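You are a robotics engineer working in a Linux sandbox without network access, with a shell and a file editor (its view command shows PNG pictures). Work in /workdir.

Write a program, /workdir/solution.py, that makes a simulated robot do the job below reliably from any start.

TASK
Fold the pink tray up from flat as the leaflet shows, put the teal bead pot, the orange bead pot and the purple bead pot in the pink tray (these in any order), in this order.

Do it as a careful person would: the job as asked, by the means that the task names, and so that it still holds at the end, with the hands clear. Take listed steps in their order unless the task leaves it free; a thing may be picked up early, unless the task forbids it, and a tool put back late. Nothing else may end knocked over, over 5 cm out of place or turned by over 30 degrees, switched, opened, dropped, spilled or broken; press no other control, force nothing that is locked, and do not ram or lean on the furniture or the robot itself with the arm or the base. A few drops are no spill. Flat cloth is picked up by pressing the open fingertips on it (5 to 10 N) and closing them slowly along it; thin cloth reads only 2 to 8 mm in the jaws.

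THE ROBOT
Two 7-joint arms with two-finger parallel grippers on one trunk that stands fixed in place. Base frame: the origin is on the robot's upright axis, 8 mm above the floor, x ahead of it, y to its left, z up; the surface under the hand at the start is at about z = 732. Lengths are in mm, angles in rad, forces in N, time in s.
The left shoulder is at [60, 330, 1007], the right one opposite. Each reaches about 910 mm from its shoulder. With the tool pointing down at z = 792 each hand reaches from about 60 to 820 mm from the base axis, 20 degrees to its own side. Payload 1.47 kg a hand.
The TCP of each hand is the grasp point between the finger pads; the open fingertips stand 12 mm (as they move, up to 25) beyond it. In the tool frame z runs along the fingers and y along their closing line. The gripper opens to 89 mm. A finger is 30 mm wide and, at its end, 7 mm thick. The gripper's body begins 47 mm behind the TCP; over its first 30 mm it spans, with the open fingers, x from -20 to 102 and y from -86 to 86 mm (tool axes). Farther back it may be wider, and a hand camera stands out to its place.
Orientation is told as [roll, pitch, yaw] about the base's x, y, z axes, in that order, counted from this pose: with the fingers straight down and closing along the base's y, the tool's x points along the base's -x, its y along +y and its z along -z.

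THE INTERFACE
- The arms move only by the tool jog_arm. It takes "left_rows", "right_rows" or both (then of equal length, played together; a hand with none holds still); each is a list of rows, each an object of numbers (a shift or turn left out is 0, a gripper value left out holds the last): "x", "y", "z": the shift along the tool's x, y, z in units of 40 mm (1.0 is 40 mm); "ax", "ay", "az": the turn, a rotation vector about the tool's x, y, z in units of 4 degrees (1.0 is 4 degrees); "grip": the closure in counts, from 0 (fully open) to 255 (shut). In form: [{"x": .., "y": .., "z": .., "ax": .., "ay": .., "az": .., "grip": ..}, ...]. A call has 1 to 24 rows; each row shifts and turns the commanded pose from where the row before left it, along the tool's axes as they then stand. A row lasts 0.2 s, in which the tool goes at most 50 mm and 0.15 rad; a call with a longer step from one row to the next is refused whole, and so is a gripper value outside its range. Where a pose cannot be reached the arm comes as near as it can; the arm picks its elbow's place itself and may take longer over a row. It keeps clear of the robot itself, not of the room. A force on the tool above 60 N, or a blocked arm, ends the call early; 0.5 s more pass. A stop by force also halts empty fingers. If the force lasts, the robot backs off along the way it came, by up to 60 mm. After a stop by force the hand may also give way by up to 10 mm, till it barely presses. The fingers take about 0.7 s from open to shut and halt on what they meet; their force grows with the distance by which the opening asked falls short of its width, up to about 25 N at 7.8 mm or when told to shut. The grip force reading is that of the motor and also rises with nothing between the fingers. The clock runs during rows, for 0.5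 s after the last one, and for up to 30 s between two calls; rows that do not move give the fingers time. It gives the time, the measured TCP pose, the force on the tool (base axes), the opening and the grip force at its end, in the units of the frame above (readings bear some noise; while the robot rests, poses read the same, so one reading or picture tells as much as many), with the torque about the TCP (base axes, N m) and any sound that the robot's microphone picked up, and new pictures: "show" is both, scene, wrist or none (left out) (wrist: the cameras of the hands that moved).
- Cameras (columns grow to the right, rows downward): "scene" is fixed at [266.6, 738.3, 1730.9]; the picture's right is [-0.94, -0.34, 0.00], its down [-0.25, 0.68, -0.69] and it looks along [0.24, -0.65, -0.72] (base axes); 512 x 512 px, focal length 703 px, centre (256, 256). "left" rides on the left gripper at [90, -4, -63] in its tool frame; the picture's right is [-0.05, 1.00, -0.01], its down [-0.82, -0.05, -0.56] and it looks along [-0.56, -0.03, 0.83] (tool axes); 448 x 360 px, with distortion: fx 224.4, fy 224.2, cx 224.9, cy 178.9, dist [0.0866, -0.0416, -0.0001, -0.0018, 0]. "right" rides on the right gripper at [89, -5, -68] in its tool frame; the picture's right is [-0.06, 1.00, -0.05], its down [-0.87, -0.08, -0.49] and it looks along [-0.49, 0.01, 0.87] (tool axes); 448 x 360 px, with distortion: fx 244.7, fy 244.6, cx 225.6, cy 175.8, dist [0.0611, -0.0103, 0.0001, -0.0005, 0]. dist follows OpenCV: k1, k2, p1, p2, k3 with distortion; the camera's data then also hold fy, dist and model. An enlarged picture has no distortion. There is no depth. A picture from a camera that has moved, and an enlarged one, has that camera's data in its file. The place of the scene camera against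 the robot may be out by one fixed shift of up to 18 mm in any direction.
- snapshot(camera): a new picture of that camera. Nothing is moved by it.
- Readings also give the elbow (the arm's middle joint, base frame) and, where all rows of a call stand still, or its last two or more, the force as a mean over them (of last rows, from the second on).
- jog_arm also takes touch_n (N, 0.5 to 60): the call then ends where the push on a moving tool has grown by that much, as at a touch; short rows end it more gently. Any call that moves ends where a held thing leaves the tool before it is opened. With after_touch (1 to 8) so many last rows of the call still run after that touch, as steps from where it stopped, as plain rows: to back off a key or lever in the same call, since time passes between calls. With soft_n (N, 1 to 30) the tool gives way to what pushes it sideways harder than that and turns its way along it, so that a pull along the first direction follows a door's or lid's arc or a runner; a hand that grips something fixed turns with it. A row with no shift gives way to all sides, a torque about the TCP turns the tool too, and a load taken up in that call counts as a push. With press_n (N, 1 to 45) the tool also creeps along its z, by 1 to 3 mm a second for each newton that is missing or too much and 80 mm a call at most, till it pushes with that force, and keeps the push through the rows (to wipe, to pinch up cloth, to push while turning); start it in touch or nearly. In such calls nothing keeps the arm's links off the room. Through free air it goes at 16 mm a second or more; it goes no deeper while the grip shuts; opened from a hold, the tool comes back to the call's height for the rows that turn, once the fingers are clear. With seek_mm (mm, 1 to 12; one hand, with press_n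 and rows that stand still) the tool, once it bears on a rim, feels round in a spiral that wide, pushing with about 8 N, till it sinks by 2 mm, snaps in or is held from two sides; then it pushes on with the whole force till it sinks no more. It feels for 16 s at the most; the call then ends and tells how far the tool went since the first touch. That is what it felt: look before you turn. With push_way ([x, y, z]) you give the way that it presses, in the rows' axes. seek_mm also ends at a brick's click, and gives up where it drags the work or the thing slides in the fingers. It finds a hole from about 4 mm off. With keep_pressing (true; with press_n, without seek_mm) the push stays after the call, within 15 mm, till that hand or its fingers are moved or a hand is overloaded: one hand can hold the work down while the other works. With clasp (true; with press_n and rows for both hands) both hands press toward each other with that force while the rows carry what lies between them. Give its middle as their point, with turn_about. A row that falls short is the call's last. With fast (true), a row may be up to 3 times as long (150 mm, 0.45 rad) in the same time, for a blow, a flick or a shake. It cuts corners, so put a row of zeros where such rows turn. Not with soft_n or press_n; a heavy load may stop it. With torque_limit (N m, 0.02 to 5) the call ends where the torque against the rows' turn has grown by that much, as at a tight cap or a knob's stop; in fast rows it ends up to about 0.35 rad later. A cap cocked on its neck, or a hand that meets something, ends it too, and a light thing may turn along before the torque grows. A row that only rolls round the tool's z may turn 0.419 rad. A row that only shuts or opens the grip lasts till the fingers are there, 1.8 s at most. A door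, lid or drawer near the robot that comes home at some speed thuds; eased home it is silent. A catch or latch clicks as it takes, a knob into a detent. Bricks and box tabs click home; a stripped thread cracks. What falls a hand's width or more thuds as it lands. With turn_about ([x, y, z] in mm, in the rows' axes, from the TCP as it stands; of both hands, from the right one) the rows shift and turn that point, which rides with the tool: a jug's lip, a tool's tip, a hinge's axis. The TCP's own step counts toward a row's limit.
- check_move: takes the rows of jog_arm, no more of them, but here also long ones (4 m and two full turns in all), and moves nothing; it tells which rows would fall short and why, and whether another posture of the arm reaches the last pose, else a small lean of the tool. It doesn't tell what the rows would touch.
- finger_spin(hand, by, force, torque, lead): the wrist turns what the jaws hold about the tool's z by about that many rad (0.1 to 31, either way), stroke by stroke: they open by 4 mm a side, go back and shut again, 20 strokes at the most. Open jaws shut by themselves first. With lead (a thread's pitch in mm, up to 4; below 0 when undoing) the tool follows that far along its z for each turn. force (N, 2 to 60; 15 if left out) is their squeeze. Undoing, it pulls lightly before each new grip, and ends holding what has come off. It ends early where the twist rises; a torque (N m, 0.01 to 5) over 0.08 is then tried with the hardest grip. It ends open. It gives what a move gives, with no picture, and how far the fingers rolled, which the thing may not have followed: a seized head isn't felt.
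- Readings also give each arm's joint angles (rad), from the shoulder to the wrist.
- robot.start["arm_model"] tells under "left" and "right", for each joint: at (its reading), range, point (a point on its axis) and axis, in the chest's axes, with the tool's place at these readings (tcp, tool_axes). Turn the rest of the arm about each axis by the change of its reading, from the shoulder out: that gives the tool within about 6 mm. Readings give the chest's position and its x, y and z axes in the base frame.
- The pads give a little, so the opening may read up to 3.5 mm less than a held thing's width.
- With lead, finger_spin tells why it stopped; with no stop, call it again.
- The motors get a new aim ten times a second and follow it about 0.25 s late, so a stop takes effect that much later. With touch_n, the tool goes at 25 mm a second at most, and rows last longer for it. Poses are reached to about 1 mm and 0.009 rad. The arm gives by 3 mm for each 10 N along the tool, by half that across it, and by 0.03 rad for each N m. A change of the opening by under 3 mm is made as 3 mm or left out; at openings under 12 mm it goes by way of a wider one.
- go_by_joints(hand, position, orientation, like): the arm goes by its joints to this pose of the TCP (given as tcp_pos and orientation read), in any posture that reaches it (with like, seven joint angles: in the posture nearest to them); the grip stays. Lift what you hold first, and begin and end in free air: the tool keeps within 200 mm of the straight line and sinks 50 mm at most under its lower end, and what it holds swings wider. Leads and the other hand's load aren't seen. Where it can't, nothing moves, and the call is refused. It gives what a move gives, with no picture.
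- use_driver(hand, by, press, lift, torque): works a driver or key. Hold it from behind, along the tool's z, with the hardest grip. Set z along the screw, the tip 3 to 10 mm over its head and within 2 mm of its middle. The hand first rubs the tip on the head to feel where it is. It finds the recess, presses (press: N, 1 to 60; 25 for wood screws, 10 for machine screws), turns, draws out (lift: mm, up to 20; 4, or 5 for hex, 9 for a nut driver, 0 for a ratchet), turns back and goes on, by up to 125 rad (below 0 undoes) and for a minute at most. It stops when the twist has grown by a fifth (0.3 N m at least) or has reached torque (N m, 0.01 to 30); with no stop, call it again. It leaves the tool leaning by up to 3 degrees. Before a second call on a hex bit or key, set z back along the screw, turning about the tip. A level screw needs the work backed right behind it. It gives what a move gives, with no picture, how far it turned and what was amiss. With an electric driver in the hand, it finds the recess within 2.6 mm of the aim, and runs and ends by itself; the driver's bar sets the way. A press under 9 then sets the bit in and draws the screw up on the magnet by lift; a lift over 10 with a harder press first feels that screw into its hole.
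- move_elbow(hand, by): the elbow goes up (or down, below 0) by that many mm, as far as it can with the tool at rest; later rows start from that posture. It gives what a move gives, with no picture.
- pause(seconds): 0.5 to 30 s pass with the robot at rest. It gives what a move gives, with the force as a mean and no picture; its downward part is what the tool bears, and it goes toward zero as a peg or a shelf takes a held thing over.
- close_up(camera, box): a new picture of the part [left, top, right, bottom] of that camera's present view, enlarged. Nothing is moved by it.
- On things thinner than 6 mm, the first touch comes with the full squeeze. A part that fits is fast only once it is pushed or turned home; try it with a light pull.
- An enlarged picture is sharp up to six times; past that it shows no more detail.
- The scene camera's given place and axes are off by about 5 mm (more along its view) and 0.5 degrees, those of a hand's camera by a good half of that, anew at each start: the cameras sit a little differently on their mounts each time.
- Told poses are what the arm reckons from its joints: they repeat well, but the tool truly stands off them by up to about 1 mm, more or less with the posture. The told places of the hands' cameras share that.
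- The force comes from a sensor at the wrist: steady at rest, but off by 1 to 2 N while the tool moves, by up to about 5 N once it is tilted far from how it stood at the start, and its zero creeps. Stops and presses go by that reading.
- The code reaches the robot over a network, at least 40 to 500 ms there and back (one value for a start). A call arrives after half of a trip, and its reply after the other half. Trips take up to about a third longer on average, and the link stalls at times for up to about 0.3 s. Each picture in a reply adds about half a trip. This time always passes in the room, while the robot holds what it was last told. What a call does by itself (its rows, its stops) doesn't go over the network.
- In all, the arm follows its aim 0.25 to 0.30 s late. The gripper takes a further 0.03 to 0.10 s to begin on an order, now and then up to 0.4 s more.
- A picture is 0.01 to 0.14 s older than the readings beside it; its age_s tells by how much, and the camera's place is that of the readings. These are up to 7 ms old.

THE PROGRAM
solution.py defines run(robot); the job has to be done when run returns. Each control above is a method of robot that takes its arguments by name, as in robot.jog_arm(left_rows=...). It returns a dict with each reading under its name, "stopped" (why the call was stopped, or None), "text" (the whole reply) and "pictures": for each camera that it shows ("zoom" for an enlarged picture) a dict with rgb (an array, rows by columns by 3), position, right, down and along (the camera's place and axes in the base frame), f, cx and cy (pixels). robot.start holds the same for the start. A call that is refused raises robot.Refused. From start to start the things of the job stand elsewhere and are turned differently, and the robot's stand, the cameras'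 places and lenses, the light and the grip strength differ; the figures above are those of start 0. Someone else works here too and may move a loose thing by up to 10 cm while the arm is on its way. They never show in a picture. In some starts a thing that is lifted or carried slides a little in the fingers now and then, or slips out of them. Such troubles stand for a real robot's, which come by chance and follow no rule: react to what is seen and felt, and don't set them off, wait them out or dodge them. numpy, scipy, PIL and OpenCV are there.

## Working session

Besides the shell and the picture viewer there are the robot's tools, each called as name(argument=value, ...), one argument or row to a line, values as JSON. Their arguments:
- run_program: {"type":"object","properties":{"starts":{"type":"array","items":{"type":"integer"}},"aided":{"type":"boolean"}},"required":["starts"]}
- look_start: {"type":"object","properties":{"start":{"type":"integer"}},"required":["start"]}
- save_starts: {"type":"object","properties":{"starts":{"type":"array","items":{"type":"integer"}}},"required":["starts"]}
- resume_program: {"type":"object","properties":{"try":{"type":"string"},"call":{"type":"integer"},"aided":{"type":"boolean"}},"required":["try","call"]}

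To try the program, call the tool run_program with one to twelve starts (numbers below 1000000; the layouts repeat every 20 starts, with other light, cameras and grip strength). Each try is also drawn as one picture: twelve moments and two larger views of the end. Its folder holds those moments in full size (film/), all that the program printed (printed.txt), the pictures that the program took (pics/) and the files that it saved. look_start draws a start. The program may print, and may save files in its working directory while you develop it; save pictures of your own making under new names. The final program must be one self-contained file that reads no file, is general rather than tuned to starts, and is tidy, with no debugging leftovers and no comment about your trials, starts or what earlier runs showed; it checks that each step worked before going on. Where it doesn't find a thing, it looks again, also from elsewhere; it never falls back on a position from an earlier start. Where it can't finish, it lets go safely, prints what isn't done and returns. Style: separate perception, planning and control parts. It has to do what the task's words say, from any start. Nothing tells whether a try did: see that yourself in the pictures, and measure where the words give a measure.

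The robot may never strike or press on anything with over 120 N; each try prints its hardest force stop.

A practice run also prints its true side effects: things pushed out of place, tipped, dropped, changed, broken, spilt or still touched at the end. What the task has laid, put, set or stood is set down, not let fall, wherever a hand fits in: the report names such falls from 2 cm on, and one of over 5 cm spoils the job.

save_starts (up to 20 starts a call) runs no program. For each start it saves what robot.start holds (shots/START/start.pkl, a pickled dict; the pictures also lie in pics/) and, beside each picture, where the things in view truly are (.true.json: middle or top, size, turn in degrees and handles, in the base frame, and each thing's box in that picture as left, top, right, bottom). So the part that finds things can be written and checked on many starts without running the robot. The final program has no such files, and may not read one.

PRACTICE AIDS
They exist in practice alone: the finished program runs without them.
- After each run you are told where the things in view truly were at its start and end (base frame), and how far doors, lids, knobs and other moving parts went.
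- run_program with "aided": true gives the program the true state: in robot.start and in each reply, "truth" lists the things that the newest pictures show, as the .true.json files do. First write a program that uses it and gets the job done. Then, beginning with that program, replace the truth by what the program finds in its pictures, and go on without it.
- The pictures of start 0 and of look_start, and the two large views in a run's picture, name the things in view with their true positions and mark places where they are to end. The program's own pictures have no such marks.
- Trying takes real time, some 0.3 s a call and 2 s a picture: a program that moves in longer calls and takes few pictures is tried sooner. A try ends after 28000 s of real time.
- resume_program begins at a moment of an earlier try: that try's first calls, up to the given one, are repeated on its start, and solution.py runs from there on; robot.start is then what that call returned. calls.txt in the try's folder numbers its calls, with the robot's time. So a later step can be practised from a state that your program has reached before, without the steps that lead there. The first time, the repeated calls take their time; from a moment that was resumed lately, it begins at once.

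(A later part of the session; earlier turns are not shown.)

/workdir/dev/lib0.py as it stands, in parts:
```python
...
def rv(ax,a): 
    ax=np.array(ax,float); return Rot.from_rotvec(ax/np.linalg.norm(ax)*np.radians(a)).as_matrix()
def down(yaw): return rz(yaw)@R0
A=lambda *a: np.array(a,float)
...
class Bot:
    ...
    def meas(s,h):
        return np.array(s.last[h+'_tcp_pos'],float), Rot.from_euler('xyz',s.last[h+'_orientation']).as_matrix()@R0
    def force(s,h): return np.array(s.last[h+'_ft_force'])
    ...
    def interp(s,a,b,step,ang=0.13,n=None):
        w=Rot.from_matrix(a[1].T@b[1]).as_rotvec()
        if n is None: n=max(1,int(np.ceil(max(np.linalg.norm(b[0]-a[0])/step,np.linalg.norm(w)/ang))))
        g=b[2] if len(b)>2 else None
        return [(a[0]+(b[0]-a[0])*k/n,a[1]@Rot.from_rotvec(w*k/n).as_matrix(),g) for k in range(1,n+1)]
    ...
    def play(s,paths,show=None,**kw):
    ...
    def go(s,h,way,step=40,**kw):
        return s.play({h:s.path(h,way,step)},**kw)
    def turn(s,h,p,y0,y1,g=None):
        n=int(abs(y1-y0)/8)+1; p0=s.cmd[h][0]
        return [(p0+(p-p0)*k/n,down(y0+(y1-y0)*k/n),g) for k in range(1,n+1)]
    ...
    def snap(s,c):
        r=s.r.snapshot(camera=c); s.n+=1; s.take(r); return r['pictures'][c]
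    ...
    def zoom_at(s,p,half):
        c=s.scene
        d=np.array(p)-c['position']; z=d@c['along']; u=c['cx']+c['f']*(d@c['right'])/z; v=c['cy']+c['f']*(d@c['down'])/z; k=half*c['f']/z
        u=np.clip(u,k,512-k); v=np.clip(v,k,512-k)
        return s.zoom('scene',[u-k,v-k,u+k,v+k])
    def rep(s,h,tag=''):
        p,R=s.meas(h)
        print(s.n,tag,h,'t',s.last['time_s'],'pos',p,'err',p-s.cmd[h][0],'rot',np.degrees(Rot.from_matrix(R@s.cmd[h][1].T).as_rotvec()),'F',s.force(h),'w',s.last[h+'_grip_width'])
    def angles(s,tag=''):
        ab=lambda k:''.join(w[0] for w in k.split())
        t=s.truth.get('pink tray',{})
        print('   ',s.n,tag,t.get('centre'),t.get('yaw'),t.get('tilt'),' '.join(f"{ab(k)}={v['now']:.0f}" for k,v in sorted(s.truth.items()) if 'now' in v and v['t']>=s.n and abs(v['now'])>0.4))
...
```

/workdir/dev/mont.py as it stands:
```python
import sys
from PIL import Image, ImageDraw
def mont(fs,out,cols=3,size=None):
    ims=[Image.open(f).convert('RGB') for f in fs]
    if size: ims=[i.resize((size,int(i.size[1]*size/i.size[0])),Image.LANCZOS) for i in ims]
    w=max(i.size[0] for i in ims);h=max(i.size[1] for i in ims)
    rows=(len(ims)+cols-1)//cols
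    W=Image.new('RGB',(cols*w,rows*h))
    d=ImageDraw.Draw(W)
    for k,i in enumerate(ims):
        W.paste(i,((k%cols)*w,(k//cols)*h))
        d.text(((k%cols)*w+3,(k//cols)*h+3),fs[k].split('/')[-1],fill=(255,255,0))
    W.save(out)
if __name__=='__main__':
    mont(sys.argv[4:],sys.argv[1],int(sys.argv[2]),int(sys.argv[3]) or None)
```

```bash
cd /workdir && python3 dev/mont.py dev/m.png 3 600 $(ls runs/004_start4/pics/*.png | grep -v 000_)
```

```text
(no output)
```

View /workdir/dev/m.png

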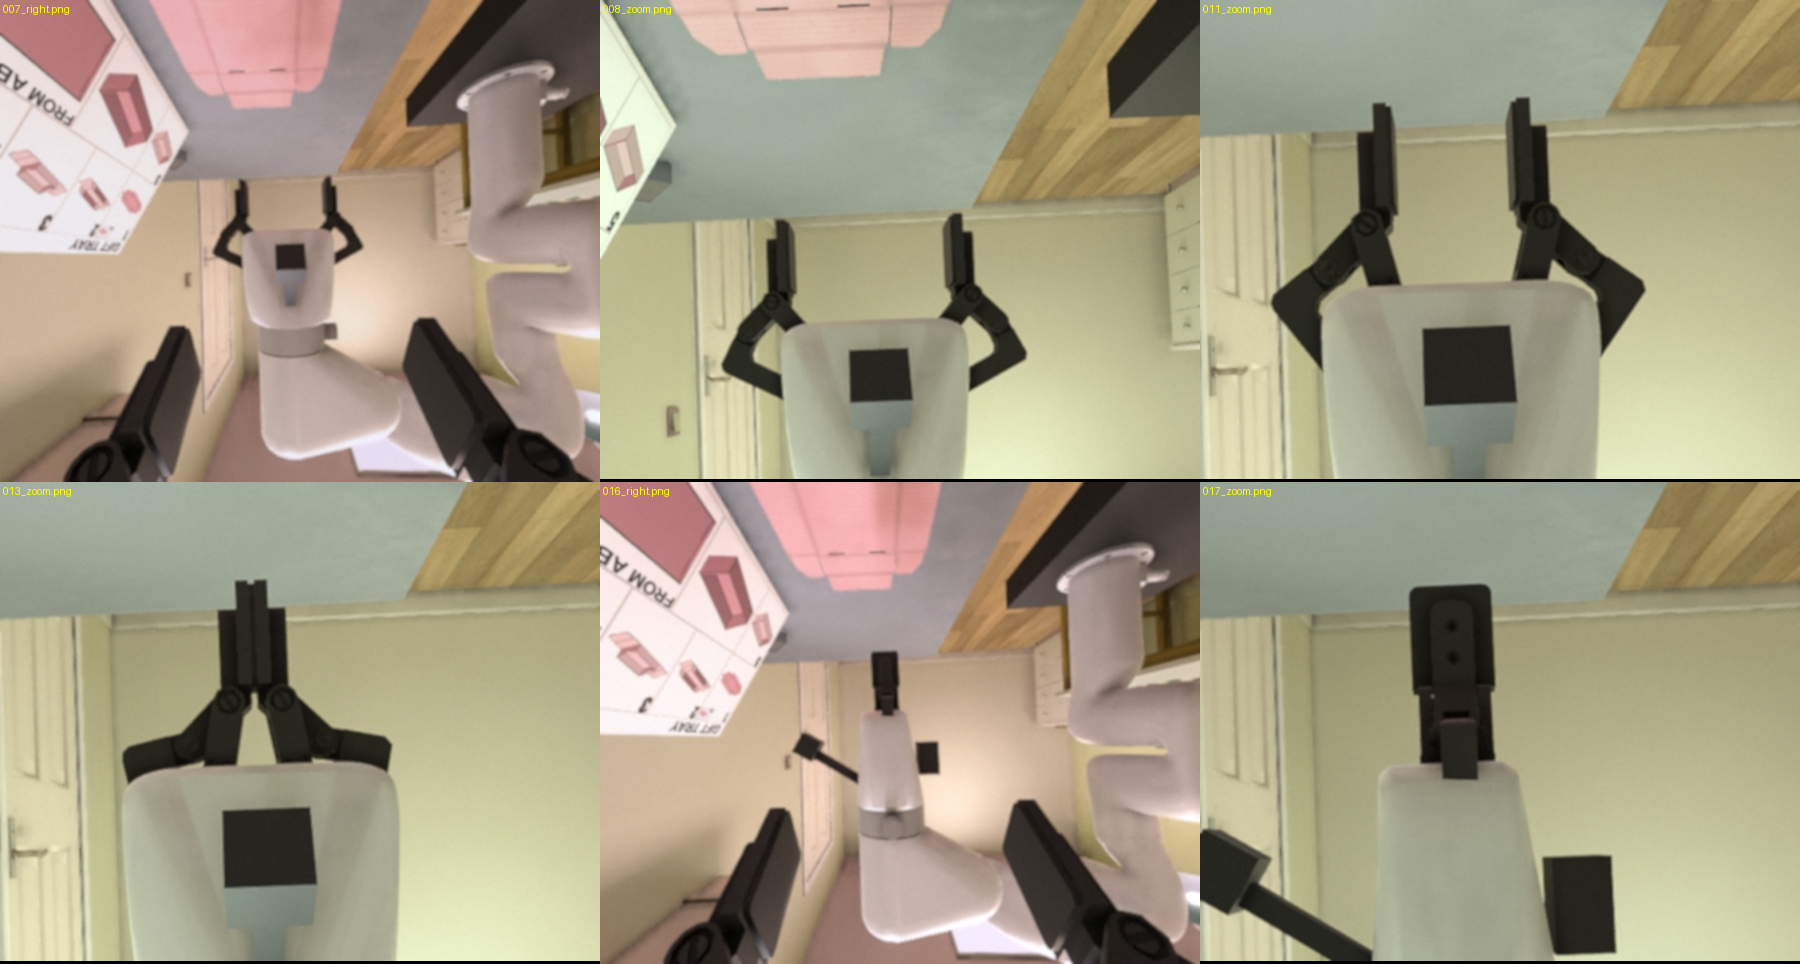

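```bash
cd /workdir && cat >> dev/lib0.py <<'E'
def tiplen(w): return float(np.interp(w,[0,18.6,44,68,89],[25.0,25.3,23.9,19.7,12.5]))
def counts(w): return int(round(255*(1-w/88.9)))
def pose_pt(R,local,world): return (np.array(world,float)-R@np.array(local,float),R)
E
cat > dev/e3.py <<'E'
def run(robot):
    b=Bot(robot); b.scene=robot.start['pictures']['scene']
    Z=742; C=A(484.6,154,0)
    W=60
    b.joints('left',A(420,225,900),down(270))
    b.joints('right',A(510,70,900),down(90))
    b.play({'left':[(*b.cmd['left'],counts(W))],'right':[(*b.cmd['right'],255)]})
    b.go('right',[(A(510,80,780),down(90))])
    b.go('right',[(A(510,80,760),down(90))],step=2,touch_n=3); b.rep('right')
    b.go('right',[(b.cmd['right'][0]-A(0,0,5),down(90))]); b.rep('right')
    R=rv([0,1,0],-3)@down(270)
    s=np.sign((R.T@A(-1,0,0))[1]); loc=A(0,s*W/2,tiplen(W))
    hx=C[0]-58.5
    b.go('left',[pose_pt(R,loc,[hx-46-6,220,Z+8])]); b.rep('left')
    b.go('left',[pose_pt(R,loc,[hx-46-6,220,Z-5])],step=1,touch_n=2); b.rep('left')
    z0=(b.meas('left')[0]+R@loc)[2]; print('z0',z0)
    b.go('left',[pose_pt(R,loc,[hx-46-6,220,z0+0.2])]); b.rep('left')
    b.snap('left'); b.angles()
    for d in (3,1,0,-0.5,-1,-1.5):
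        b.go('left',[pose_pt(R,loc,[hx-46-d,220,z0+0.2])]); b.rep('left','d%.1f'%d)
        if b.force('left')[0]<-3: break
    r0=46+d
    for a in (3,6,10,15,25,40):
        b.go('left',[pose_pt(R,loc,[hx-r0*np.cos(np.radians(a)),220,z0+0.2+r0*np.sin(np.radians(a))])],step=2); b.rep('left','a%d'%a)
        b.snap('left'); b.angles()
    b.zoom_at(A(430,180,760),150)
    b.go('left',[pose_pt(R,loc,[hx-55,220,Z+40])],step=4); b.snap('left'); b.angles('free')
E
cat dev/lib0.py dev/e3.py > solution.py
```

```text
(no output)
```

run_program(
  starts=[4],
  aided=true,
)

```text
start 4: the program ran to its end; ended at 51 s after 31 calls; force stops 0; side effects: gift tray is still touched; picture: runs/005_start4/film.png
truly, at the start (base frame, mm): pink tray middle [485.0, 154.0, 743.0], turned -90.0 degrees; bead pot middle [376.0, -142.0, 773.0], turned -54.0 degrees; pink tray inside top [489.0, 154.0, 744.0], turned -90.0 degrees; bead pot middle [452.0, -140.0, 773.0], turned -89.0 degrees; bead pot middle [544.0, -145.0, 773.0], turned -119.0 degrees; pot board middle [456.0, -133.0, 748.0], turned -90.0 degrees; pink tray front wall middle [403.0, 154.0, 743.0], turned to -0.0 degrees (shut 90.0, open 0.0); pink tray left front ear middle [404.0, 273.0, 743.0], turned to -0.0 degrees (shut 90.0, open 0.0); pink tray left outer wall middle [484.0, 273.0, 743.0], turned to 0.0 degrees (shut 90.0, open 0.0); pink tray right front ear middle [405.0, 35.0, 743.0], turned to -0.0 degrees (shut 90.0, open 0.0); pink tray back wall middle [566.0, 154.0, 743.0], turned to -0.0 degrees (shut 90.0, open 0.0); pink tray right outer wall middle [485.0, 35.0, 743.0], turned to 0.0 degrees (shut 90.0, open 0.0); pink tray left wall top middle [484.0, 298.0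, 743.0], turned to -0.0 degrees (shut 90.0, open 0.0); pink tray right wall top middle [485.0, 10.0, 743.0], turned to -0.0 degrees (shut 90.0, open 0.0); pink tray left inner wall middle [484.0, 323.0, 743.0], turned to -0.0 degrees (shut 90.0, open 0.0); pink tray left back ear middle [564.0, 273.0, 743.0], turned to 0.0 degrees (shut 90.0, open 0.0)
truly, at the end (base frame, mm): pink tray middle [485.0, 154.0, 743.0], turned -90.0 degrees; pink tray inside top [489.0, 154.0, 744.0], turned -90.0 degrees; pink tray right outer wall middle [485.0, 35.0, 743.0], turned to 0.0 degrees (shut 90.0, open 0.0); pink tray right back ear middle [565.0, 35.0, 743.0], turned to 0.0 degrees (shut 90.0, open 0.0); pink tray right wall top middle [485.0, 10.0, 743.0], turned to -0.0 degrees (shut 90.0, open 0.0); pink tray left front ear middle [406.0, 273.0, 743.0], turned to 0.0 degrees (shut 90.0, open 0.0); pink tray front wall middle [404.0, 154.0, 743.0], turned to -0.0 degrees (shut 90.0, open 0.0); pink tray back wall middle [567.0, 154.0, 743.0], turned to 0.0 degrees (shut 90.0, open 0.0); pink tray right inner wall middle [485.0, -15.0, 743.0], turned to -0.0 degrees (shut 90.0, open 0.0); pink tray right front ear middle [405.0, 35.0, 743.0], turned to 0.0 degrees (shut 90.0, open 0.0); pink tray left outer wall middle [486.0, 273.0, 743.0], turned to 0.0 degrees (shut 90.0, open 0.0); pink tray left wall top middle [486.0, 298.0, 743.0], turned to -0.0 degrees (shut 90.0, open 0.0); pink tray left inner wall middle [486.0, 323.0, 743.0], turned to -0.0 degrees (shut 90.0, open 0.0); pink tray left back ear middle [566.0, 273.0, 743.0], turned to 0.0 degrees (shut 90.0, open 0.0); gift tray leaflet middle [730.0, 208.0, 875.0], turned -94.0 degrees; wire jig plate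 middle [790.0, -187.0, 750.0], turned -57.0 degrees
truly, parts that move: pink tray front wall turns from 90 (shut) to 0 (open) degrees: -0 at the start, -0 to -0 on the way, -0 at the end; pink tray left front ear turns from 90 (shut) to 0 (open) degrees: -0 at the start, -0 to -0 on the way, 0 at the end; pink tray left outer wall turns from 90 (shut) to 0 (open) degrees: 0 at the start, 0 to 0 on the way, 0 at the end; pink tray right front ear turns from 90 (shut) to 0 (open) degrees: -0 at the start, -0 to -0 on the way, 0 at the end; pink tray back wall turns from 90 (shut) to 0 (open) degrees: -0 at the start, -0 to -0 on the way, 0 at the end; pink tray right outer wall turns from 90 (shut) to 0 (open) degrees: 0 at the start, 0 to 0 on the way, 0 at the end; pink tray left wall top turns from 90 (shut) to 0 (open) degrees: -0 at the start, -0 to -0 on the way, -0 at the end; pink tray right wall top turns from 90 (shut) to 0 (open) degrees: -0 at the start, -0 to -0 on the way, -0 at the end
se now lies on the row's line, as far along as the tool got
5  right t 19.0 pos [510.5  80.7 768.3] err [0. 0. 0.] rot [0. 0. 0.] F [-0.2 -0.1  0.7] w 0.0
6  right t 20.2 pos [510.5  80.6 768.1] err [ 0.  -0.1  4.8] rot [ 0.11 -0.23 -0.22] F [-1.4 -0.9  7.2] w 0.0
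7  left t 22.0 pos [402.7 219.6 772.8] err [-0.25 -0.4   0.16] rot [-0.17  0.08 -0.13] F [-0.7  0.1  0.5] w 60.0
stopped 8 stopped in row 10 (left hand): the force on the tool changed by as much as was asked; the commanded pose now lies on the row's line, as far along as the tool got
8  left t 25.0 pos [403.1 219.7 765.2] err [0. 0. 0.] rot [0. 0. 0.] F [-0.4  0.2  0.6] w 60.0
z0 742.5588381293902
9  left t 26.4 pos [402.6 220.2 765.3] err [-0.35  0.2  -0.1 ] rot [-0.23  0.14 -0.18] F [-0.7  0.1  0.6] w 60.0
    10  [485.0, 154.0, 743.0] -90.0 0 
11 d3.0 left t 28.2 pos [406.3 220.2 765.3] err [ 0.35  0.2  -0.1 ] rot [-0.17 -0.04 -0.07] F [-0.4  0.4  0.1] w 60.0
12 d1.0 left t 29.4 pos [408.2 219.8 765.3] err [ 0.25 -0.2  -0.1 ] rot [-0.17 -0.04 -0.07] F [-0.5  0.   0.5] w 60.0
13 d0.0 left t 30.6 pos [409.1 219.8 764.9] err [ 0.15 -0.2  -0.5 ] rot [-0.23  0.08 -0.13] F [-0.8  0.3  0.9] w 60.0
14 d-0.5 left t 31.7 pos [409.1 219.8 764.9] err [-0.35 -0.2  -0.5 ] rot [-0.17  0.02 -0.13] F [-0.7  0.5  0.7] w 60.0
15 d-1.0 left t 32.9 pos [410.1 220.1 765.4] err [ 0.15  0.1  -0.  ] rot [-0.23  0.14 -0.13] F [-0.8  0.2  0.7] w 60.0
16 d-1.5 left t 34.1 pos [410.  220.1 765.4] err [-0.45  0.1  -0.  ] rot [-0.23  0.14 -0.13] F [-0.7  0.3  0.8] w 60.0
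17 a3 left t 35.5 pos [409.7 220.5 767.4] err [-0.82  0.5  -0.33] rot [-0.17  0.02 -0.13] F [0.  0.1 0.3] w 60.0
    18  [485.0, 154.0, 743.0] -90.0 0 
19 a6 left t 37.4 pos [410.8 220.7 769.5] err [ 0.1   0.7  -0.55] rot [-0.17  0.02 -0.13] F [-0.4 -0.1  0.2] w 60.0
    20  [485.0, 154.0, 743.0] -90.0 0 
21 a10 left t 39.5 pos [411.1 219.9 773.1] err [-0.03 -0.1  -0.03] rot [-0.17  0.02 -0.13] F [-0.5  0.   0. ] w 60.0
    22  [485.0, 154.0, 743.0] -90.0 0 
23 a15 left t 41.6 pos [411.6 220.  776.8] err [-0.37  0.   -0.12] rot [-0.17  0.02 -0.13] F [-0.4  0.   0.2] w 60.0
    24  [485.0, 154.0, 743.0] -90.0 0 
25 a25 left t 44.2 pos [414.9 220.  784.3] err [0.28 0.   0.09] rot [-0.17  0.02 -0.13] F [-0.1 -0.2  0.4] w 60.0
    26  [485.0, 154.0, 743.0] -90.0 0 
27 a40 left t 47.1 pos [420.7 219.9 794. ] err [-0.17 -0.1  -0.  ] rot [-0.17  0.02 -0.13] F [-0.8 -0.2 -0.1] w 60.0
    28  [485.0, 154.0, 743.0] -90.0 0 
    31 free [485.0, 154.0, 743.0] -90.0 0
```

```bash
cd /workdir && cat > dev/e3.py <<'E'
def run(robot):
    b=Bot(robot); b.scene=robot.start['pictures']['scene']
    Z=742; C=A(484.6,154,0)
    W=60
    b.joints('left',A(420,225,900),down(270))
    b.joints('right',A(485,70,900),down(90))
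    b.play({'left':[(*b.cmd['left'],counts(W))],'right':[(*b.cmd['right'],counts(75))]})
    b.go('right',[(A(490,90,775),down(90))])
    b.go('right',[(A(490,90,750),down(90))],step=2,touch_n=3); b.rep('right')
    b.go('right',[(b.cmd['right'][0]-A(0,0,7),down(90))]); b.rep('right')
    R=rv([0,1,0],-3)@down(270)
    s=np.sign((R.T@A(-1,0,0))[1]); loc=A(0,s*W/2,tiplen(W))
    hx=C[0]-58.5
    b.go('left',[pose_pt(R,loc,[hx-46-6,220,Z+8])]); b.rep('left'); b.rep('right')
    b.go('left',[pose_pt(R,loc,[hx-46-6,220,Z-5])],step=1,touch_n=2); b.rep('left')
    z0=(b.meas('left')[0]+R@loc)[2]; print('z0',z0)
    for d in (1,0,-0.5,-1,-1.5,-2,-2.5):
        b.go('left',[pose_pt(R,loc,[hx-46-d,220,z0+0.2])]); b.rep('left','d%.1f'%d)
        if b.force('left')[0]<-4: break
    r0=46+d
    b.rep('right')
    for a in (3,6,10,15,25,40):
        b.go('left',[pose_pt(R,loc,[hx-r0*np.cos(np.radians(a)),220,z0+0.2+r0*np.sin(np.radians(a))])],step=2); b.rep('left','a%d'%a)
        b.snap('left'); b.angles()
    b.zoom_at(A(430,180,760),150)
    b.go('left',[pose_pt(R,loc,[hx-55,220,Z+40])],step=4); b.snap('left'); b.angles('free')
E
cat dev/lib0.py dev/e3.py > solution.py
```

```text
(no output)
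```

run_program(
  starts=[4],
  aided=true,
)

```text
start 4: the program ran to its end; ended at 51 s after 30 calls; force stops 0; side effects: gift tray is still touched; picture: runs/006_start4/film.png
truly, at the start (base frame, mm): pink tray middle [485.0, 154.0, 743.0], turned -90.0 degrees; bead pot middle [376.0, -142.0, 773.0], turned -54.0 degrees; pink tray inside top [489.0, 154.0, 744.0], turned -90.0 degrees; bead pot middle [452.0, -140.0, 773.0], turned -89.0 degrees; bead pot middle [544.0, -145.0, 773.0], turned -119.0 degrees; pot board middle [456.0, -133.0, 748.0], turned -90.0 degrees; pink tray front wall middle [403.0, 154.0, 743.0], turned to -0.0 degrees (shut 90.0, open 0.0); pink tray left front ear middle [404.0, 273.0, 743.0], turned to -0.0 degrees (shut 90.0, open 0.0); pink tray left outer wall middle [484.0, 273.0, 743.0], turned to 0.0 degrees (shut 90.0, open 0.0); pink tray right front ear middle [405.0, 35.0, 743.0], turned to -0.0 degrees (shut 90.0, open 0.0); pink tray back wall middle [566.0, 154.0, 743.0], turned to -0.0 degrees (shut 90.0, open 0.0); pink tray right outer wall middle [485.0, 35.0, 743.0], turned to 0.0 degrees (shut 90.0, open 0.0); pink tray left wall top middle [484.0, 298.0, 743.0], turned to -0.0 degrees (shut 90.0, open 0.0); pink tray right wall top middle [485.0, 10.0, 743.0], turned to -0.0 degrees (shut 90.0, open 0.0); pink tray left inner wall middle [484.0, 323.0, 743.0], turned to -0.0 degrees (shut 90.0, open 0.0); pink tray left back ear middle [564.0, 273.0, 743.0], turned to 0.0 degrees (shut 90.0, open 0.0)
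truly, at the end (base frame, mm): pink tray middle [485.0, 154.0, 743.0], turned -90.0 degrees; pink tray inside top [489.0, 154.0, 744.0], turned -90.0 degrees; pink tray right outer wall middle [485.0, 35.0, 743.0], turned to 0.0 degrees (shut 90.0, open 0.0); pink tray left front ear middle [405.0, 273.0, 743.0], turned to 0.0 degrees (shut 90.0, open 0.0); pink tray right wall top middle [485.0, 10.0, 743.0], turned to -0.0 degrees (shut 90.0, open 0.0); pink tray front wall middle [404.0, 154.0, 743.0], turned to -0.0 degrees (shut 90.0, open 0.0); pink tray right back ear middle [565.0, 35.0, 743.0], turned to 0.0 degrees (shut 90.0, open 0.0); pink tray back wall middle [567.0, 154.0, 743.0], turned to 0.0 degrees (shut 90.0, open 0.0); pink tray right front ear middle [405.0, 36.0, 743.0], turned to 0.0 degrees (shut 90.0, open 0.0); pink tray right inner wall middle [485.0, -15.0, 743.0], turned to -0.0 degrees (shut 90.0, open 0.0); pink tray left outer wall middle [485.0, 273.0, 743.0], turned to 0.0 degrees (shut 90.0, open 0.0); pink tray left wall top middle [485.0, 299.0, 743.0], turned to -0.0 degrees (shut 90.0, open 0.0); pink tray left inner wall middle [485.0, 324.0, 743.0], turned to -0.0 degrees (shut 90.0, open 0.0); pink tray left back ear middle [565.0, 273.0, 743.0], turned to 0.0 degrees (shut 90.0, open 0.0); gift tray leaflet middle [730.0, 208.0, 875.0], turned -94.0 degrees; wire jig plate middle [790.0, -187.0, 750.0], turned -57.0 degrees
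truly, parts that move: pink tray front wall turns from 90 (shut) to 0 (open) degrees: -0 at the start, -0 to -0 on the way, -0 at the end; pink tray left front ear turns from 90 (shut) to 0 (open) degrees: -0 at the start, -0 to -0 on the way, 0 at the end; pink tray left outer wall turns from 90 (shut) to 0 (open) degrees: 0 at the start, 0 to 0 on the way, 0 at the end; pink tray right front ear turns from 90 (shut) to 0 (open) degrees: -0 at the start, -0 to -0 on the way, 0 at the end; pink tray back wall turns from 90 (shut) to 0 (open) degrees: -0 at the start, -0 to -0 on the way, 0 at the end; pink tray right outer wall turns from 90 (shut) to 0 (open) degrees: 0 at the start, 0 to 0 on the way, 0 at the end; pink tray left wall top turns from 90 (shut) to 0 (open) degrees: -0 at the start, -0 to -0 on the way, -0 at the end; pink tray right wall top turns from 90 (shut) to 0 (open) degrees: -0 at the start, -0 to -0 on the way, -0 at the end
.5] err [ 0.4 -0.4  6.1] rot [ 0.11 -0.   -0.22] F [-1.8 -3.1  9.9] w 76.4
7  left t 22.4 pos [403.4 220.1 773.5] err [0.45 0.1  0.86] rot [-0.17  0.19 -0.24] F [-0.4  0.2  0.4] w 60.0
7  right t 22.4 pos [491.1  90.3 760.5] err [ 0.5 -0.3  6.1] rot [ 0.11 -0.   -0.22] F [-2.  -3.1 10.3] w 76.4
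stopped 8 stopped in row 10 (left hand): the force on the tool changed by as much as was asked; the commanded pose now lies on the row's line, as far along as the tool got
8  left t 25.5 pos [402.9 219.6 765.2] err [0. 0. 0.] rot [0. 0. 0.] F [-0.4  0.2  0.9] w 60.0
z0 742.5588381293902
9 d1.0 left t 26.7 pos [408.1 219.7 765.3] err [ 0.15 -0.3  -0.1 ] rot [-0.12 -0.32 -0.18] F [-0.1  0.2  0.8] w 60.0
10 d0.0 left t 27.9 pos [409.  220.  765.3] err [ 0.05  0.   -0.1 ] rot [-0.12 -0.32 -0.18] F [-0.5  0.2  0.2] w 60.0
11 d-0.5 left t 29.1 pos [409.5 220.1 765.6] err [0.05 0.1  0.2 ] rot [-0.12 -0.32 -0.18] F [-1.3 -0.2  1. ] w 60.0
12 d-1.0 left t 30.2 pos [409.5 220.1 765.6] err [-0.45  0.1   0.2 ] rot [-0.12 -0.32 -0.18] F [-1.2 -0.3  1.2] w 60.0
13 d-1.5 left t 31.5 pos [409.5 220.1 765.6] err [-0.95  0.1   0.2 ] rot [-0.12 -0.32 -0.18] F [-1.  -0.3  1.2] w 60.0
14 d-2.0 left t 32.7 pos [410.6 220.3 766.1] err [-0.35  0.3   0.7 ] rot [-0.11 -0.09 -0.24] F [-3.  -0.4  3.1] w 60.4
15 d-2.5 left t 33.9 pos [410.7 220.3 766. ] err [-0.75  0.3   0.6 ] rot [-0.11 -0.09 -0.24] F [-2.9 -0.5  3.1] w 60.4
15  right t 33.9 pos [491.3  90.2 761.3] err [ 0.7 -0.4  6.9] rot [ 0.    0.   -0.39] F [ 0.3 -0.3  1.6] w 75.2
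16 a3 left t 35.3 pos [411.5 220.5 766.9] err [-0.01  0.5  -0.78] rot [-0.12 -0.32 -0.18] F [-0.3 -0.2  0.7] w 60.0
    17  [485.0, 154.0, 743.0] -90.0 0 
18 a6 left t 37.3 pos [411.3 219.6 769.4] err [-0.39 -0.4  -0.55] rot [-0.12 -0.32 -0.18] F [-0.6 -0.1  0.2] w 60.0
    19  [485.0, 154.0, 743.0] -90.0 0 
20 a10 left t 39.3 pos [412.5 220.  772.7] err [ 0.38  0.   -0.25] rot [-0.12 -0.32 -0.18] F [-0.4  0.   0.4] w 60.0
    21  [485.0, 154.0, 743.0] -90.0 0 
22 a15 left t 41.4 pos [412.5 220.  775.9] err [-0.44  0.   -0.76] rot [-0.12 -0.38 -0.18] F [-0.3  0.2  0.3] w 60.0
    23  [485.0, 154.0, 743.0] -90.0 0 
24 a25 left t 43.9 pos [415.9 219.4 784.2] err [ 0.37 -0.6   0.42] rot [-0.12 -0.38 -0.18] F [-0.1 -0.2  0.1] w 60.0
    25  [485.0, 154.0, 743.0] -90.0 0 
26 a40 left t 46.7 pos [421.5 220.2 792.5] err [-0.13  0.2  -0.86] rot [-0.12 -0.32 -0.18] F [-0.3 -0.2  0.1] w 60.0
    27  [485.0, 154.0, 743.0] -90.0 0 
    30 free [485.0, 154.0, 743.0] -90.0 0
```

```bash
cd /workdir && cat > dev/e4.py <<'E'
def run(robot):
    b=Bot(robot); b.scene=robot.start['pictures']['scene']
    Z=742; C=A(484.6,154,0)
    b.joints('left',A(400,225,900),down(270))
    b.joints('right',A(485,70,900),down(90))
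    b.play({'right':[(*b.cmd['right'],counts(75))]})
    b.go('right',[(A(490,90,768),down(90))])
    r=b.play({'right':[b.cmd['right']]*8},press_n=25,keep_pressing=True); b.rep('right'); print(r['text'][-400:])
    hx=C[0]-58.5
    for name,W,R,off in (('pad',60,rv([0,1,0],-2)@down(270),30),('outer',0,down(270),-6.5),('side',0,down(180),-15)):
        b.go('left',[(A(380,220,830),R,counts(W))])
        loc=R.T@A(-1,0,0); loc=np.round(loc)*off+A(0,0,tiplen(W))
        b.go('left',[pose_pt(R,loc,[hx-46-6,220,Z+4])]); b.rep('left',name)
        b.go('left',[pose_pt(R,loc,[hx-46-6,220,Z-1])],step=2); b.rep('left')
        for d in (1,0,-1,-2,-3,-4,-5):
            b.go('left',[pose_pt(R,loc,[hx-46-d,220,Z-1])]); b.rep('left','d%.1f'%d)
            if b.force('left')[0]<-8: break
        r0=46+d
        b.rep('right')
        for a in (2,4,8,15,30):
            b.go('left',[pose_pt(R,loc,[hx-r0*np.cos(np.radians(a)),220,Z-1+r0*np.sin(np.radians(a))])],step=2); b.rep('left','a%d'%a)
            if a>3: b.snap('left'); b.angles()
        b.go('left',[pose_pt(R,loc,[hx-55,220,Z+30])],step=4); b.snap('left'); b.angles('free')
E
cat dev/lib0.py dev/e4.py > solution.py
```

```text
(no output)
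```

run_program(
  starts=[4],
  aided=true,
)

```text
start 4: the program ran to its end; ended at 99 s after 66 calls; force stops 0; side effects: gift tray is still touched; picture: runs/007_start4/film.png
truly, at the start (base frame, mm): pink tray middle [485.0, 154.0, 743.0], turned -90.0 degrees; bead pot middle [376.0, -142.0, 773.0], turned -54.0 degrees; pink tray inside top [489.0, 154.0, 744.0], turned -90.0 degrees; bead pot middle [452.0, -140.0, 773.0], turned -89.0 degrees; bead pot middle [544.0, -145.0, 773.0], turned -119.0 degrees; pot board middle [456.0, -133.0, 748.0], turned -90.0 degrees; pink tray front wall middle [403.0, 154.0, 743.0], turned to -0.0 degrees (shut 90.0, open 0.0); pink tray left front ear middle [404.0, 273.0, 743.0], turned to -0.0 degrees (shut 90.0, open 0.0); pink tray left outer wall middle [484.0, 273.0, 743.0], turned to 0.0 degrees (shut 90.0, open 0.0); pink tray right front ear middle [405.0, 35.0, 743.0], turned to -0.0 degrees (shut 90.0, open 0.0); pink tray back wall middle [566.0, 154.0, 743.0], turned to -0.0 degrees (shut 90.0, open 0.0); pink tray right outer wall middle [485.0, 35.0, 743.0], turned to 0.0 degrees (shut 90.0, open 0.0); pink tray left wall top middle [484.0, 298.0, 743.0], turned to -0.0 degrees (shut 90.0, open 0.0); pink tray right wall top middle [485.0, 10.0, 743.0], turned to -0.0 degrees (shut 90.0, open 0.0); pink tray left inner wall middle [484.0, 323.0, 743.0], turned to -0.0 degrees (shut 90.0, open 0.0); pink tray left back ear middle [564.0, 273.0, 743.0], turned to 0.0 degrees (shut 90.0, open 0.0)
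truly, at the end (base frame, mm): pink tray middle [487.0, 156.0, 743.0], turned -90.0 degrees; pink tray inside top [491.0, 156.0, 744.0], turned -90.0 degrees; pink tray right outer wall middle [487.0, 37.0, 743.0], turned to 0.0 degrees (shut 90.0, open 0.0); pink tray right wall top middle [487.0, 12.0, 743.0], turned to -0.0 degrees (shut 90.0, open 0.0); pink tray left front ear middle [407.0, 275.0, 744.0], turned to 0.0 degrees (shut 90.0, open 0.0); pink tray right back ear middle [567.0, 37.0, 743.0], turned to 0.0 degrees (shut 90.0, open 0.0); pink tray front wall middle [405.0, 156.0, 744.0], turned to 0.6 degrees (shut 90.0, open 0.0); pink tray back wall middle [568.0, 156.0, 743.0], turned to 0.0 degrees (shut 90.0, open 0.0); pink tray right front ear middle [407.0, 38.0, 744.0], turned to 0.0 degrees (shut 90.0, open 0.0); pink tray right inner wall middle [486.0, -13.0, 743.0], turned to -0.0 degrees (shut 90.0, open 0.0); pink tray left outer wall middle [487.0, 275.0, 743.0], turned to 0.0 degrees (shut 90.0, open 0.0); pink tray left wall top middle [487.0, 300.0, 743.0], turned to -0.0 degrees (shut 90.0, open 0.0); pink tray left inner wall middle [487.0, 325.0, 743.0], turned to -0.0 degrees (shut 90.0, open 0.0); pink tray left back ear middle [567.0, 275.0, 743.0], turned to 0.0 degrees (shut 90.0, open 0.0); pot board middle [456.0, -133.0, 748.0], turned -90.0 degrees; gift tray leaflet middle [730.0, 208.0, 875.0], turned -94.0 degrees
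truly, parts that move: pink tray front wall turns from 90 (shut) to 0 (open) degrees: -0 at the start, -0 to 3.5 on the way, 0.6 at the end; pink tray left front ear turns from 90 (shut) to 0 (open) degrees: -0 at the start, -0 to -0 on the way, 0 at the end; pink tray left outer wall turns from 90 (shut) to 0 (open) degrees: 0 at the start, 0 to 0 on the way, 0 at the end; pink tray right front ear turns from 90 (shut) to 0 (open) degrees: -0 at the start, -0 to -0 on the way, 0 at the end; pink tray back wall turns from 90 (shut) to 0 (open) degrees: -0 at the start, -0 to -0 on the way, 0 at the end; pink tray right outer wall turns from 90 (shut) to 0 (open) degrees: 0 at the start, 0 to 0 on the way, 0 at the end; pink tray left wall top turns from 90 (shut) to 0 (open) degrees: -0 at the start, -0 to -0 on the way, -0 at the end; pink tray right wall top turns from 90 (shut) to 0 (open) degrees: -0 at the start, -0 to -0 on the way, -0 at the end
 0.29 0.18] F [-5.2 -7.  23.9] w 79.0
37 a2 left t 60.9 pos [378.  219.8 768.3] err [-0.62 -0.2   0.87] rot [-0.    0.11  0.22] F [-2.2  0.4  4.2] w 0.0
38 a4 left t 62.1 pos [378.7 219.8 768.5] err [ 0.   -0.2  -0.36] rot [-0.    0.11  0.22] F [-0.2 -0.1  0.1] w 0.0
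    39  [485.0, 155.0, 743.0] -90.0 0 
40 a8 left t 64.2 pos [379.3 220.1 771.4] err [ 0.3   0.1  -0.31] rot [-0.   -0.    0.22] F [ 0.  -0.2  0.3] w 0.0
    41  [485.0, 155.0, 743.0] -90.0 0 
42 a15 left t 66.4 pos [379.6 219.8 776.7] err [-0.4  -0.2   0.09] rot [-0.   -0.    0.22] F [-0.3 -0.1  0. ] w 0.0
    43  [485.0, 155.0, 743.0] -90.0 0 
44 a30 left t 69.4 pos [384.3 219.9 786.3] err [ 0.21 -0.1  -0.2 ] rot [-0.   -0.    0.22] F [-0.4 -0.3 -0.2] w 0.0
    45  [486.0, 155.0, 743.0] -90.0 0 
    47 free [486.0, 156.0, 743.0] -90.0 0 
49 side left t 77.7 pos [360.  219.9 770.1] err [ 0.9 -0.1 -0.9] rot [-0.11 -0.17  0.21] F [-0.7 -0.3  0.1] w 0.0
50  left t 79.3 pos [359.6 220.1 766.7] err [0.5 0.1 0.7] rot [-0.11 -0.11  0.21] F [-1.7  0.9  4.9] w 0.0
51 d1.0 left t 80.5 pos [364.6 219.6 766.7] err [ 0.5 -0.4  0.7] rot [-0.    0.11  0.09] F [-2.5 -0.4  3.4] w 0.0
52 d0.0 left t 81.7 pos [365.1 219.6 766.7] err [ 0.  -0.4  0.7] rot [-0.    0.11  0.09] F [-3.8  0.3  5.9] w 0.0
53 d-1.0 left t 83.0 pos [365.8 219.5 766.7] err [-0.3 -0.5  0.7] rot [-0.    0.11  0.09] F [-5.1 -0.6  6.5] w 0.0
54 d-2.0 left t 84.1 pos [365.9 219.6 766.7] err [-1.2 -0.4  0.7] rot [-0.    0.11  0.03] F [-6.4 -0.8  7.3] w 0.0
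55 d-3.0 left t 85.3 pos [366.  219.6 766.7] err [-2.1 -0.4  0.7] rot [ 0.    0.17 -0.09] F [-8.1 -1.3  8.1] w 0.0
55  right t 85.3 pos [492.3  91.6 759.1] err [ 2.3  1.6 -8.9] rot [0.29 0.12 0.18] F [-4.8 -6.3 23.4] w 79.0
56 a2 left t 86.5 pos [366.4 220.2 766.7] err [-1.73  0.2  -0.8 ] rot [-0.    0.29  0.02] F [-4.7 -1.5  2.1] w 0.0
57 a4 left t 87.7 pos [366.8 220.4 766.7] err [-1.4  0.4 -2.3] rot [0.11 0.4  0.09] F [-4.6 -0.2  0.5] w 0.0
    58  [486.0, 156.0, 743.0] -90.0 0 
59 a8 left t 89.9 pos [367.3 220.5 769.4] err [-1.22  0.5  -2.58] rot [0.11 0.4  0.09] F [-4.2 -0.4 -0.6] w 0.0
    60  [487.0, 156.0, 743.0] -90.0 0 fw=4
61 a15 left t 92.1 pos [370.5 220.3 775.7] err [ 0.93  0.3  -1.43] rot [-0.   -0.    0.21] F [-0.6 -0.4 -0.1] w 0.0
    62  [487.0, 156.0, 743.0] -90.0 0 fw=1
63 a30 left t 95.0 pos [374.8 219.7 786.1] err [ 0.94 -0.3  -1.4 ] rot [-0.   -0.    0.09] F [-0.4 -0.3  0.3] w 0.0
    64  [487.0, 156.0, 743.0] -90.0 0 fw=1
    66 free [487.0, 156.0, 743.0] -90.0 0 fw=1
```

```bash
cd /workdir && cat $(ls -d runs/* | tail -1)/printed.txt | sed 's/rot \[[^]]*\]//' | cut -c1-200
```

```text
joints left [ 0.3  -0.29  0.    2.55  0.    0.89  1.87] 0.0 [0.281, -0.295, 0.017, 2.55, 0.009, 0.885, 1.866] None
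joints right [0.76 0.44 0.   1.65 0.   1.05 2.33] 0.0 [0.768, 0.442, -0.016, 1.648, 0.007, 1.056, 2.321] None
5  right t 18.9 pos [492.3  90.2 759. ] err [ 2.3  0.2 -9. ]  F [-6.9 -9.5 26.3] w 79.4

right_still pressing with: 25
right_torque: [-0.15, 0.79, 0.06]
right_grip_width: 79.4
right_finger_force: 13.3
right_joint angles: [0.775, 0.717, -0.009, 1.637, 0.023, 0.794, 2.321]
right_elbow: [226.1, -168.1, 1193.0]
right joints allow a turn about the tool's z of: [1.222, -5.934]
chest position: [-0.6, -0.3, 1006.9]
chest axes: [[1.0, 0.0, 0.0005], [0.0, 1.0, 0.0003], [-0.0005, -0.0003, 1.0]]
7 pad left t 22.6 pos [404.6 219.9 768.4] err [ 1.25 -0.1   0.27]  F [0.3 0.1 0.8] w 60.0
8  left t 24.2 pos [403.8 220.2 764.3] err [0.45 0.2  1.17]  F [0.1 0.2 3.1] w 60.0
9 d1.0 left t 25.4 pos [408.8 219.9 764.3] err [ 0.45 -0.1   1.17]  F [-1.8 -0.7  2.8] w 60.4
10 d0.0 left t 26.5 pos [409.  219.9 764.3] err [-0.35 -0.1   1.17]  F [-2.4 -0.1  3.2] w 60.4
11 d-1.0 left t 27.7 pos [409.9 219.9 764.2] err [-0.45 -0.1   1.07]  F [-2.6 -0.5  3.6] w 60.4
12 d-2.0 left t 28.9 pos [410.9 220.  764.3] err [-0.45  0.    1.17]  F [-3.8 -0.7  4.7] w 60.8
13 d-3.0 left t 30.1 pos [411.  220.  764.4] err [-1.35  0.    1.27]  F [-4.  -0.6  4.9] w 60.8
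14 d-4.0 left t 31.2 pos [411.3 220.  764.9] err [-2.05  0.    1.77]  F [-4.9 -0.9  6.4] w 61.2
15 d-5.0 left t 32.5 pos [411.8 219.9 764.6] err [-2.55 -0.1   1.47]  F [-7.4  0.5  8.7] w 61.6
15  right t 32.5 pos [491.9  90.5 759.2] err [ 1.9  0.5 -8.8]  F [-5.7 -7.8 24.3] w 79.0
16 a2 left t 33.7 pos [412.7 219.8 765.7] err [-1.67 -0.2   1.13]  F [-4.3  0.5  4.9] w 61.2
17 a4 left t 34.9 pos [415.  220.1 766.2] err [0.55 0.1  0.21]  F [-1.5 -0.5  2.4] w 60.4
    18  [485.0, 155.0, 743.0] -90.0 0 
19 a8 left t 36.8 pos [415.4 220.2 769.1] err [0.66 0.2  0.26]  F [-0.5 -0.1  0.2] w 60.0
    20  [485.0, 155.0, 743.0] -90.0 0 
21 a15 left t 39.9 pos [415.9 219.8 773.8] err [ 0.16 -0.2   0.05]  F [-0.1  0.1  0.4] w 60.0
    22  [485.0, 155.0, 743.0] -90.0 0 
23 a30 left t 42.7 pos [419.  219.5 783.4] err [-0.84 -0.5  -0.23]  F [-0.4  0.2 -0.1] w 60.0
    24  [485.0, 155.0, 743.0] -90.0 0 
    26 free [485.0, 155.0, 743.0] -90.0 0 
28 outer left t 49.9 pos [367.6 219.6 770.9] err [ 0.  -0.4 -0.1]  F [-0.5 -0.1  0.1] w 0.0
29  left t 51.4 pos [368.  219.9 766.6] err [ 0.4 -0.1  0.6]  F [-0.7  0.5  2.6] w 0.0
30 d1.0 left t 52.6 pos [372.6 219.9 766.6] err [ 0.  -0.1  0.6]  F [-2.1 -0.3  3.8] w 0.0
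31 d0.0 left t 53.7 pos [373.7 219.9 766.6] err [ 0.1 -0.1  0.6]  F [-2.  -0.7  3.5] w 0.0
32 d-1.0 left t 55.0 pos [373.9 219.9 766.6] err [-0.7 -0.1  0.6]  F [-2.4  0.1  3.6] w 0.0
33 d-2.0 left t 56.1 pos [375.1 219.8 766.9] err [-0.5 -0.2  0.9]  F [-3.1 -0.2  4.7] w 0.0
34 d-3.0 left t 57.3 pos [375.9 219.9 768. ] err [-0.7 -0.1  2. ]  F [-3.6 -0.2  5.6] w 0.0
35 d-4.0 left t 58.6 pos [376.7 220.  767.7] err [-0.9  0.   1.7]  F [-4.2 -0.1  6.8] w 0.0
36 d-5.0 left t 59.7 pos [377.4 220.  767.9] err [-1.2  0.   1.9]  F [-4.8  0.   7.8] w 0.0
36  right t 59.7 pos [492.2  91.3 759.4] err [ 2.2  1.3 -8.6]  F [-5.2 -7.  23.9] w 79.0
37 a2 left t 60.9 pos [378.  219.8 768.3] err [-0.62 -0.2   0.87]  F [-2.2  0.4  4.2] w 0.0
38 a4 left t 62.1 pos [378.7 219.8 768.5] err [ 0.   -0.2  -0.36]  F [-0.2 -0.1  0.1] w 0.0
    39  [485.0, 155.0, 743.0] -90.0 0 
40 a8 left t 64.2 pos [379.3 220.1 771.4] err [ 0.3   0.1  -0.31]  F [ 0.  -0.2  0.3] w 0.0
    41  [485.0, 155.0, 743.0] -90.0 0 
42 a15 left t 66.4 pos [379.6 219.8 776.7] err [-0.4  -0.2   0.09]  F [-0.3 -0.1  0. ] w 0.0
    43  [485.0, 155.0, 743.0] -90.0 0 
44 a30 left t 69.4 pos [384.3 219.9 786.3] err [ 0.21 -0.1  -0.2 ]  F [-0.4 -0.3 -0.2] w 0.0
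    45  [486.0, 155.0, 743.0] -90.0 0 
    47 free [486.0, 156.0, 743.0] -90.0 0 
49 side left t 77.7 pos [360.  219.9 770.1] err [ 0.9 -0.1 -0.9]  F [-0.7 -0.3  0.1] w 0.0
50  left t 79.3 pos [359.6 220.1 766.7] err [0.5 0.1 0.7]  F [-1.7  0.9  4.9] w 0.0
51 d1.0 left t 80.5 pos [364.6 219.6 766.7] err [ 0.5 -0.4  0.7]  F [-2.5 -0.4  3.4] w 0.0
52 d0.0 left t 81.7 pos [365.1 219.6 766.7] err [ 0.  -0.4  0.7]  F [-3.8  0.3  5.9] w 0.0
53 d-1.0 left t 83.0 pos [365.8 219.5 766.7] err [-0.3 -0.5  0.7]  F [-5.1 -0.6  6.5] w 0.0
54 d-2.0 left t 84.1 pos [365.9 219.6 766.7] err [-1.2 -0.4  0.7]  F [-6.4 -0.8  7.3] w 0.0
55 d-3.0 left t 85.3 pos [366.  219.6 766.7] err [-2.1 -0.4  0.7]  F [-8.1 -1.3  8.1] w 0.0
55  right t 85.3 pos [492.3  91.6 759.1] err [ 2.3  1.6 -8.9]  F [-4.8 -6.3 23.4] w 79.0
56 a2 left t 86.5 pos [366.4 220.2 766.7] err [-1.73  0.2  -0.8 ]  F [-4.7 -1.5  2.1] w 0.0
57 a4 left t 87.7 pos [366.8 220.4 766.7] err [-1.4  0.4 -2.3]  F [-4.6 -0.2  0.5] w 0.0
    58  [486.0, 156.0, 743.0] -90.0 0 
59 a8 left t 89.9 pos [367.3 220.5 769.4] err [-1.22  0.5  -2.58]  F [-4.2 -0.4 -0.6] w 0.0
    60  [487.0, 156.0, 743.0] -90.0 0 fw=4
61 a15 left t 92.1 pos [370.5 220.3 775.7] err [ 0.93  0.3  -1.43]  F [-0.6 -0.4 -0.1] w 0.0
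    62  [487.0, 156.0, 743.0] -90.0 0 fw=1
63 a30 left t 95.0 pos [374.8 219.7 786.1] err [ 0.94 -0.3  -1.4 ]  F [-0.4 -0.3  0.3] w 0.0
    64  [487.0, 156.0, 743.0] -90.0 0 fw=1
    66 free [487.0, 156.0, 743.0] -90.0 0 fw=1
```

```bash
cd /workdir && cat > dev/e5.py <<'E'
def run(robot):
    b=Bot(robot); b.scene=robot.start['pictures']['scene']
    Z=742; C=A(484.6,154,0)
    b.joints('left',A(380,200,900),down(180))
    b.joints('right',A(530,70,900),down(135))
    b.play({'right':[(*b.cmd['right'],255)],'left':[(*b.cmd['left'],255)]})
    Rh=rv([1,1,0],15)@down(135)
    b.go('left',b.turn('left',A(360,190,850),180,0))
    b.go('right',[pose_pt(Rh,[0,0,25],[530,120,Z+12])])
    r=b.play({'right':[b.cmd['right']]*8},press_n=20,keep_pressing=True,push_way=list(Rh.T@A(0,0,-1))); b.rep('right')
    hx=C[0]-58.5
    R=down(0); loc=A(-15,0,25); Y=135
    b.go('left',[pose_pt(R,loc,[hx-46-6,Y,Z+20])]); b.rep('left')
    for d in (0.5,1,1.5,2,2.5,3):
        b.go('left',[pose_pt(R,loc,[hx-46-5,Y,Z+4])])
        b.go('left',[pose_pt(R,loc,[hx-46-5,Y,Z-0.5])],step=2); b.rep('left','down')
        r0=46-d
        b.go('left',[pose_pt(R,loc,[hx-r0,Y,Z-0.5])],step=2); b.rep('left','d%.1f'%d)
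        arc=lambda a: pose_pt(R,loc,[hx-r0*np.cos(np.radians(a)),Y,Z-0.5+r0*np.sin(np.radians(a))])
        b.go('left',[arc(a) for a in (4,8,12,16,20)],step=4); b.rep('left','up')
        b.snap('left'); b.angles()
        if b.truth['front wall']['now']>10: break
    ang=20
    for target in (20,45,70,90,105,120):
        h=25
        if target>20:
            b.go('left',[pose_pt(R,loc,[hx-55,Y,Z+1.5]),pose_pt(R,loc,[hx-45,Y,Z+1.5]),pose_pt(R,loc,[hx-46*np.cos(np.radians(45)),Y,Z+h])],step=4)
            x=-46*np.cos(np.radians(target)) if target<=90 else (h-1)*np.tan(np.radians(target-90))
            b.go('left',[pose_pt(R,loc,[hx+x-1,Y,Z+h])],step=4); b.rep('left','T%d'%target)
            b.snap('left'); b.angles()
        b.go('left',[pose_pt(R,loc,[hx-55,Y,Z+h-8])],step=8)
        b.snap('left'); b.angles('free')
        robot.pause(seconds=5); b.n+=1
        b.snap('left'); b.angles('free5')
    b.zoom_at(A(430,180,760),150)
    print('#'*2500)
E
cat dev/lib0.py dev/e5.py > solution.py
cat > dev/last.sh <<'E'
#!/bin/bash
cd /workdir; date; d=$(ls -d runs/* | tail -1); echo $d; grep -v '^####' $d/printed.txt | grep -v '^ *$' | sed 's/rot \[[^]]*\]//' | cut -c1-${1:-200}
E
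chmod +x dev/last.sh; sed -i "s/print('#'\*2500)/print(' '*2500)/" dev/e5.py; cat dev/lib0.py dev/e5.py > solution.py
```

```text
(no output)
```

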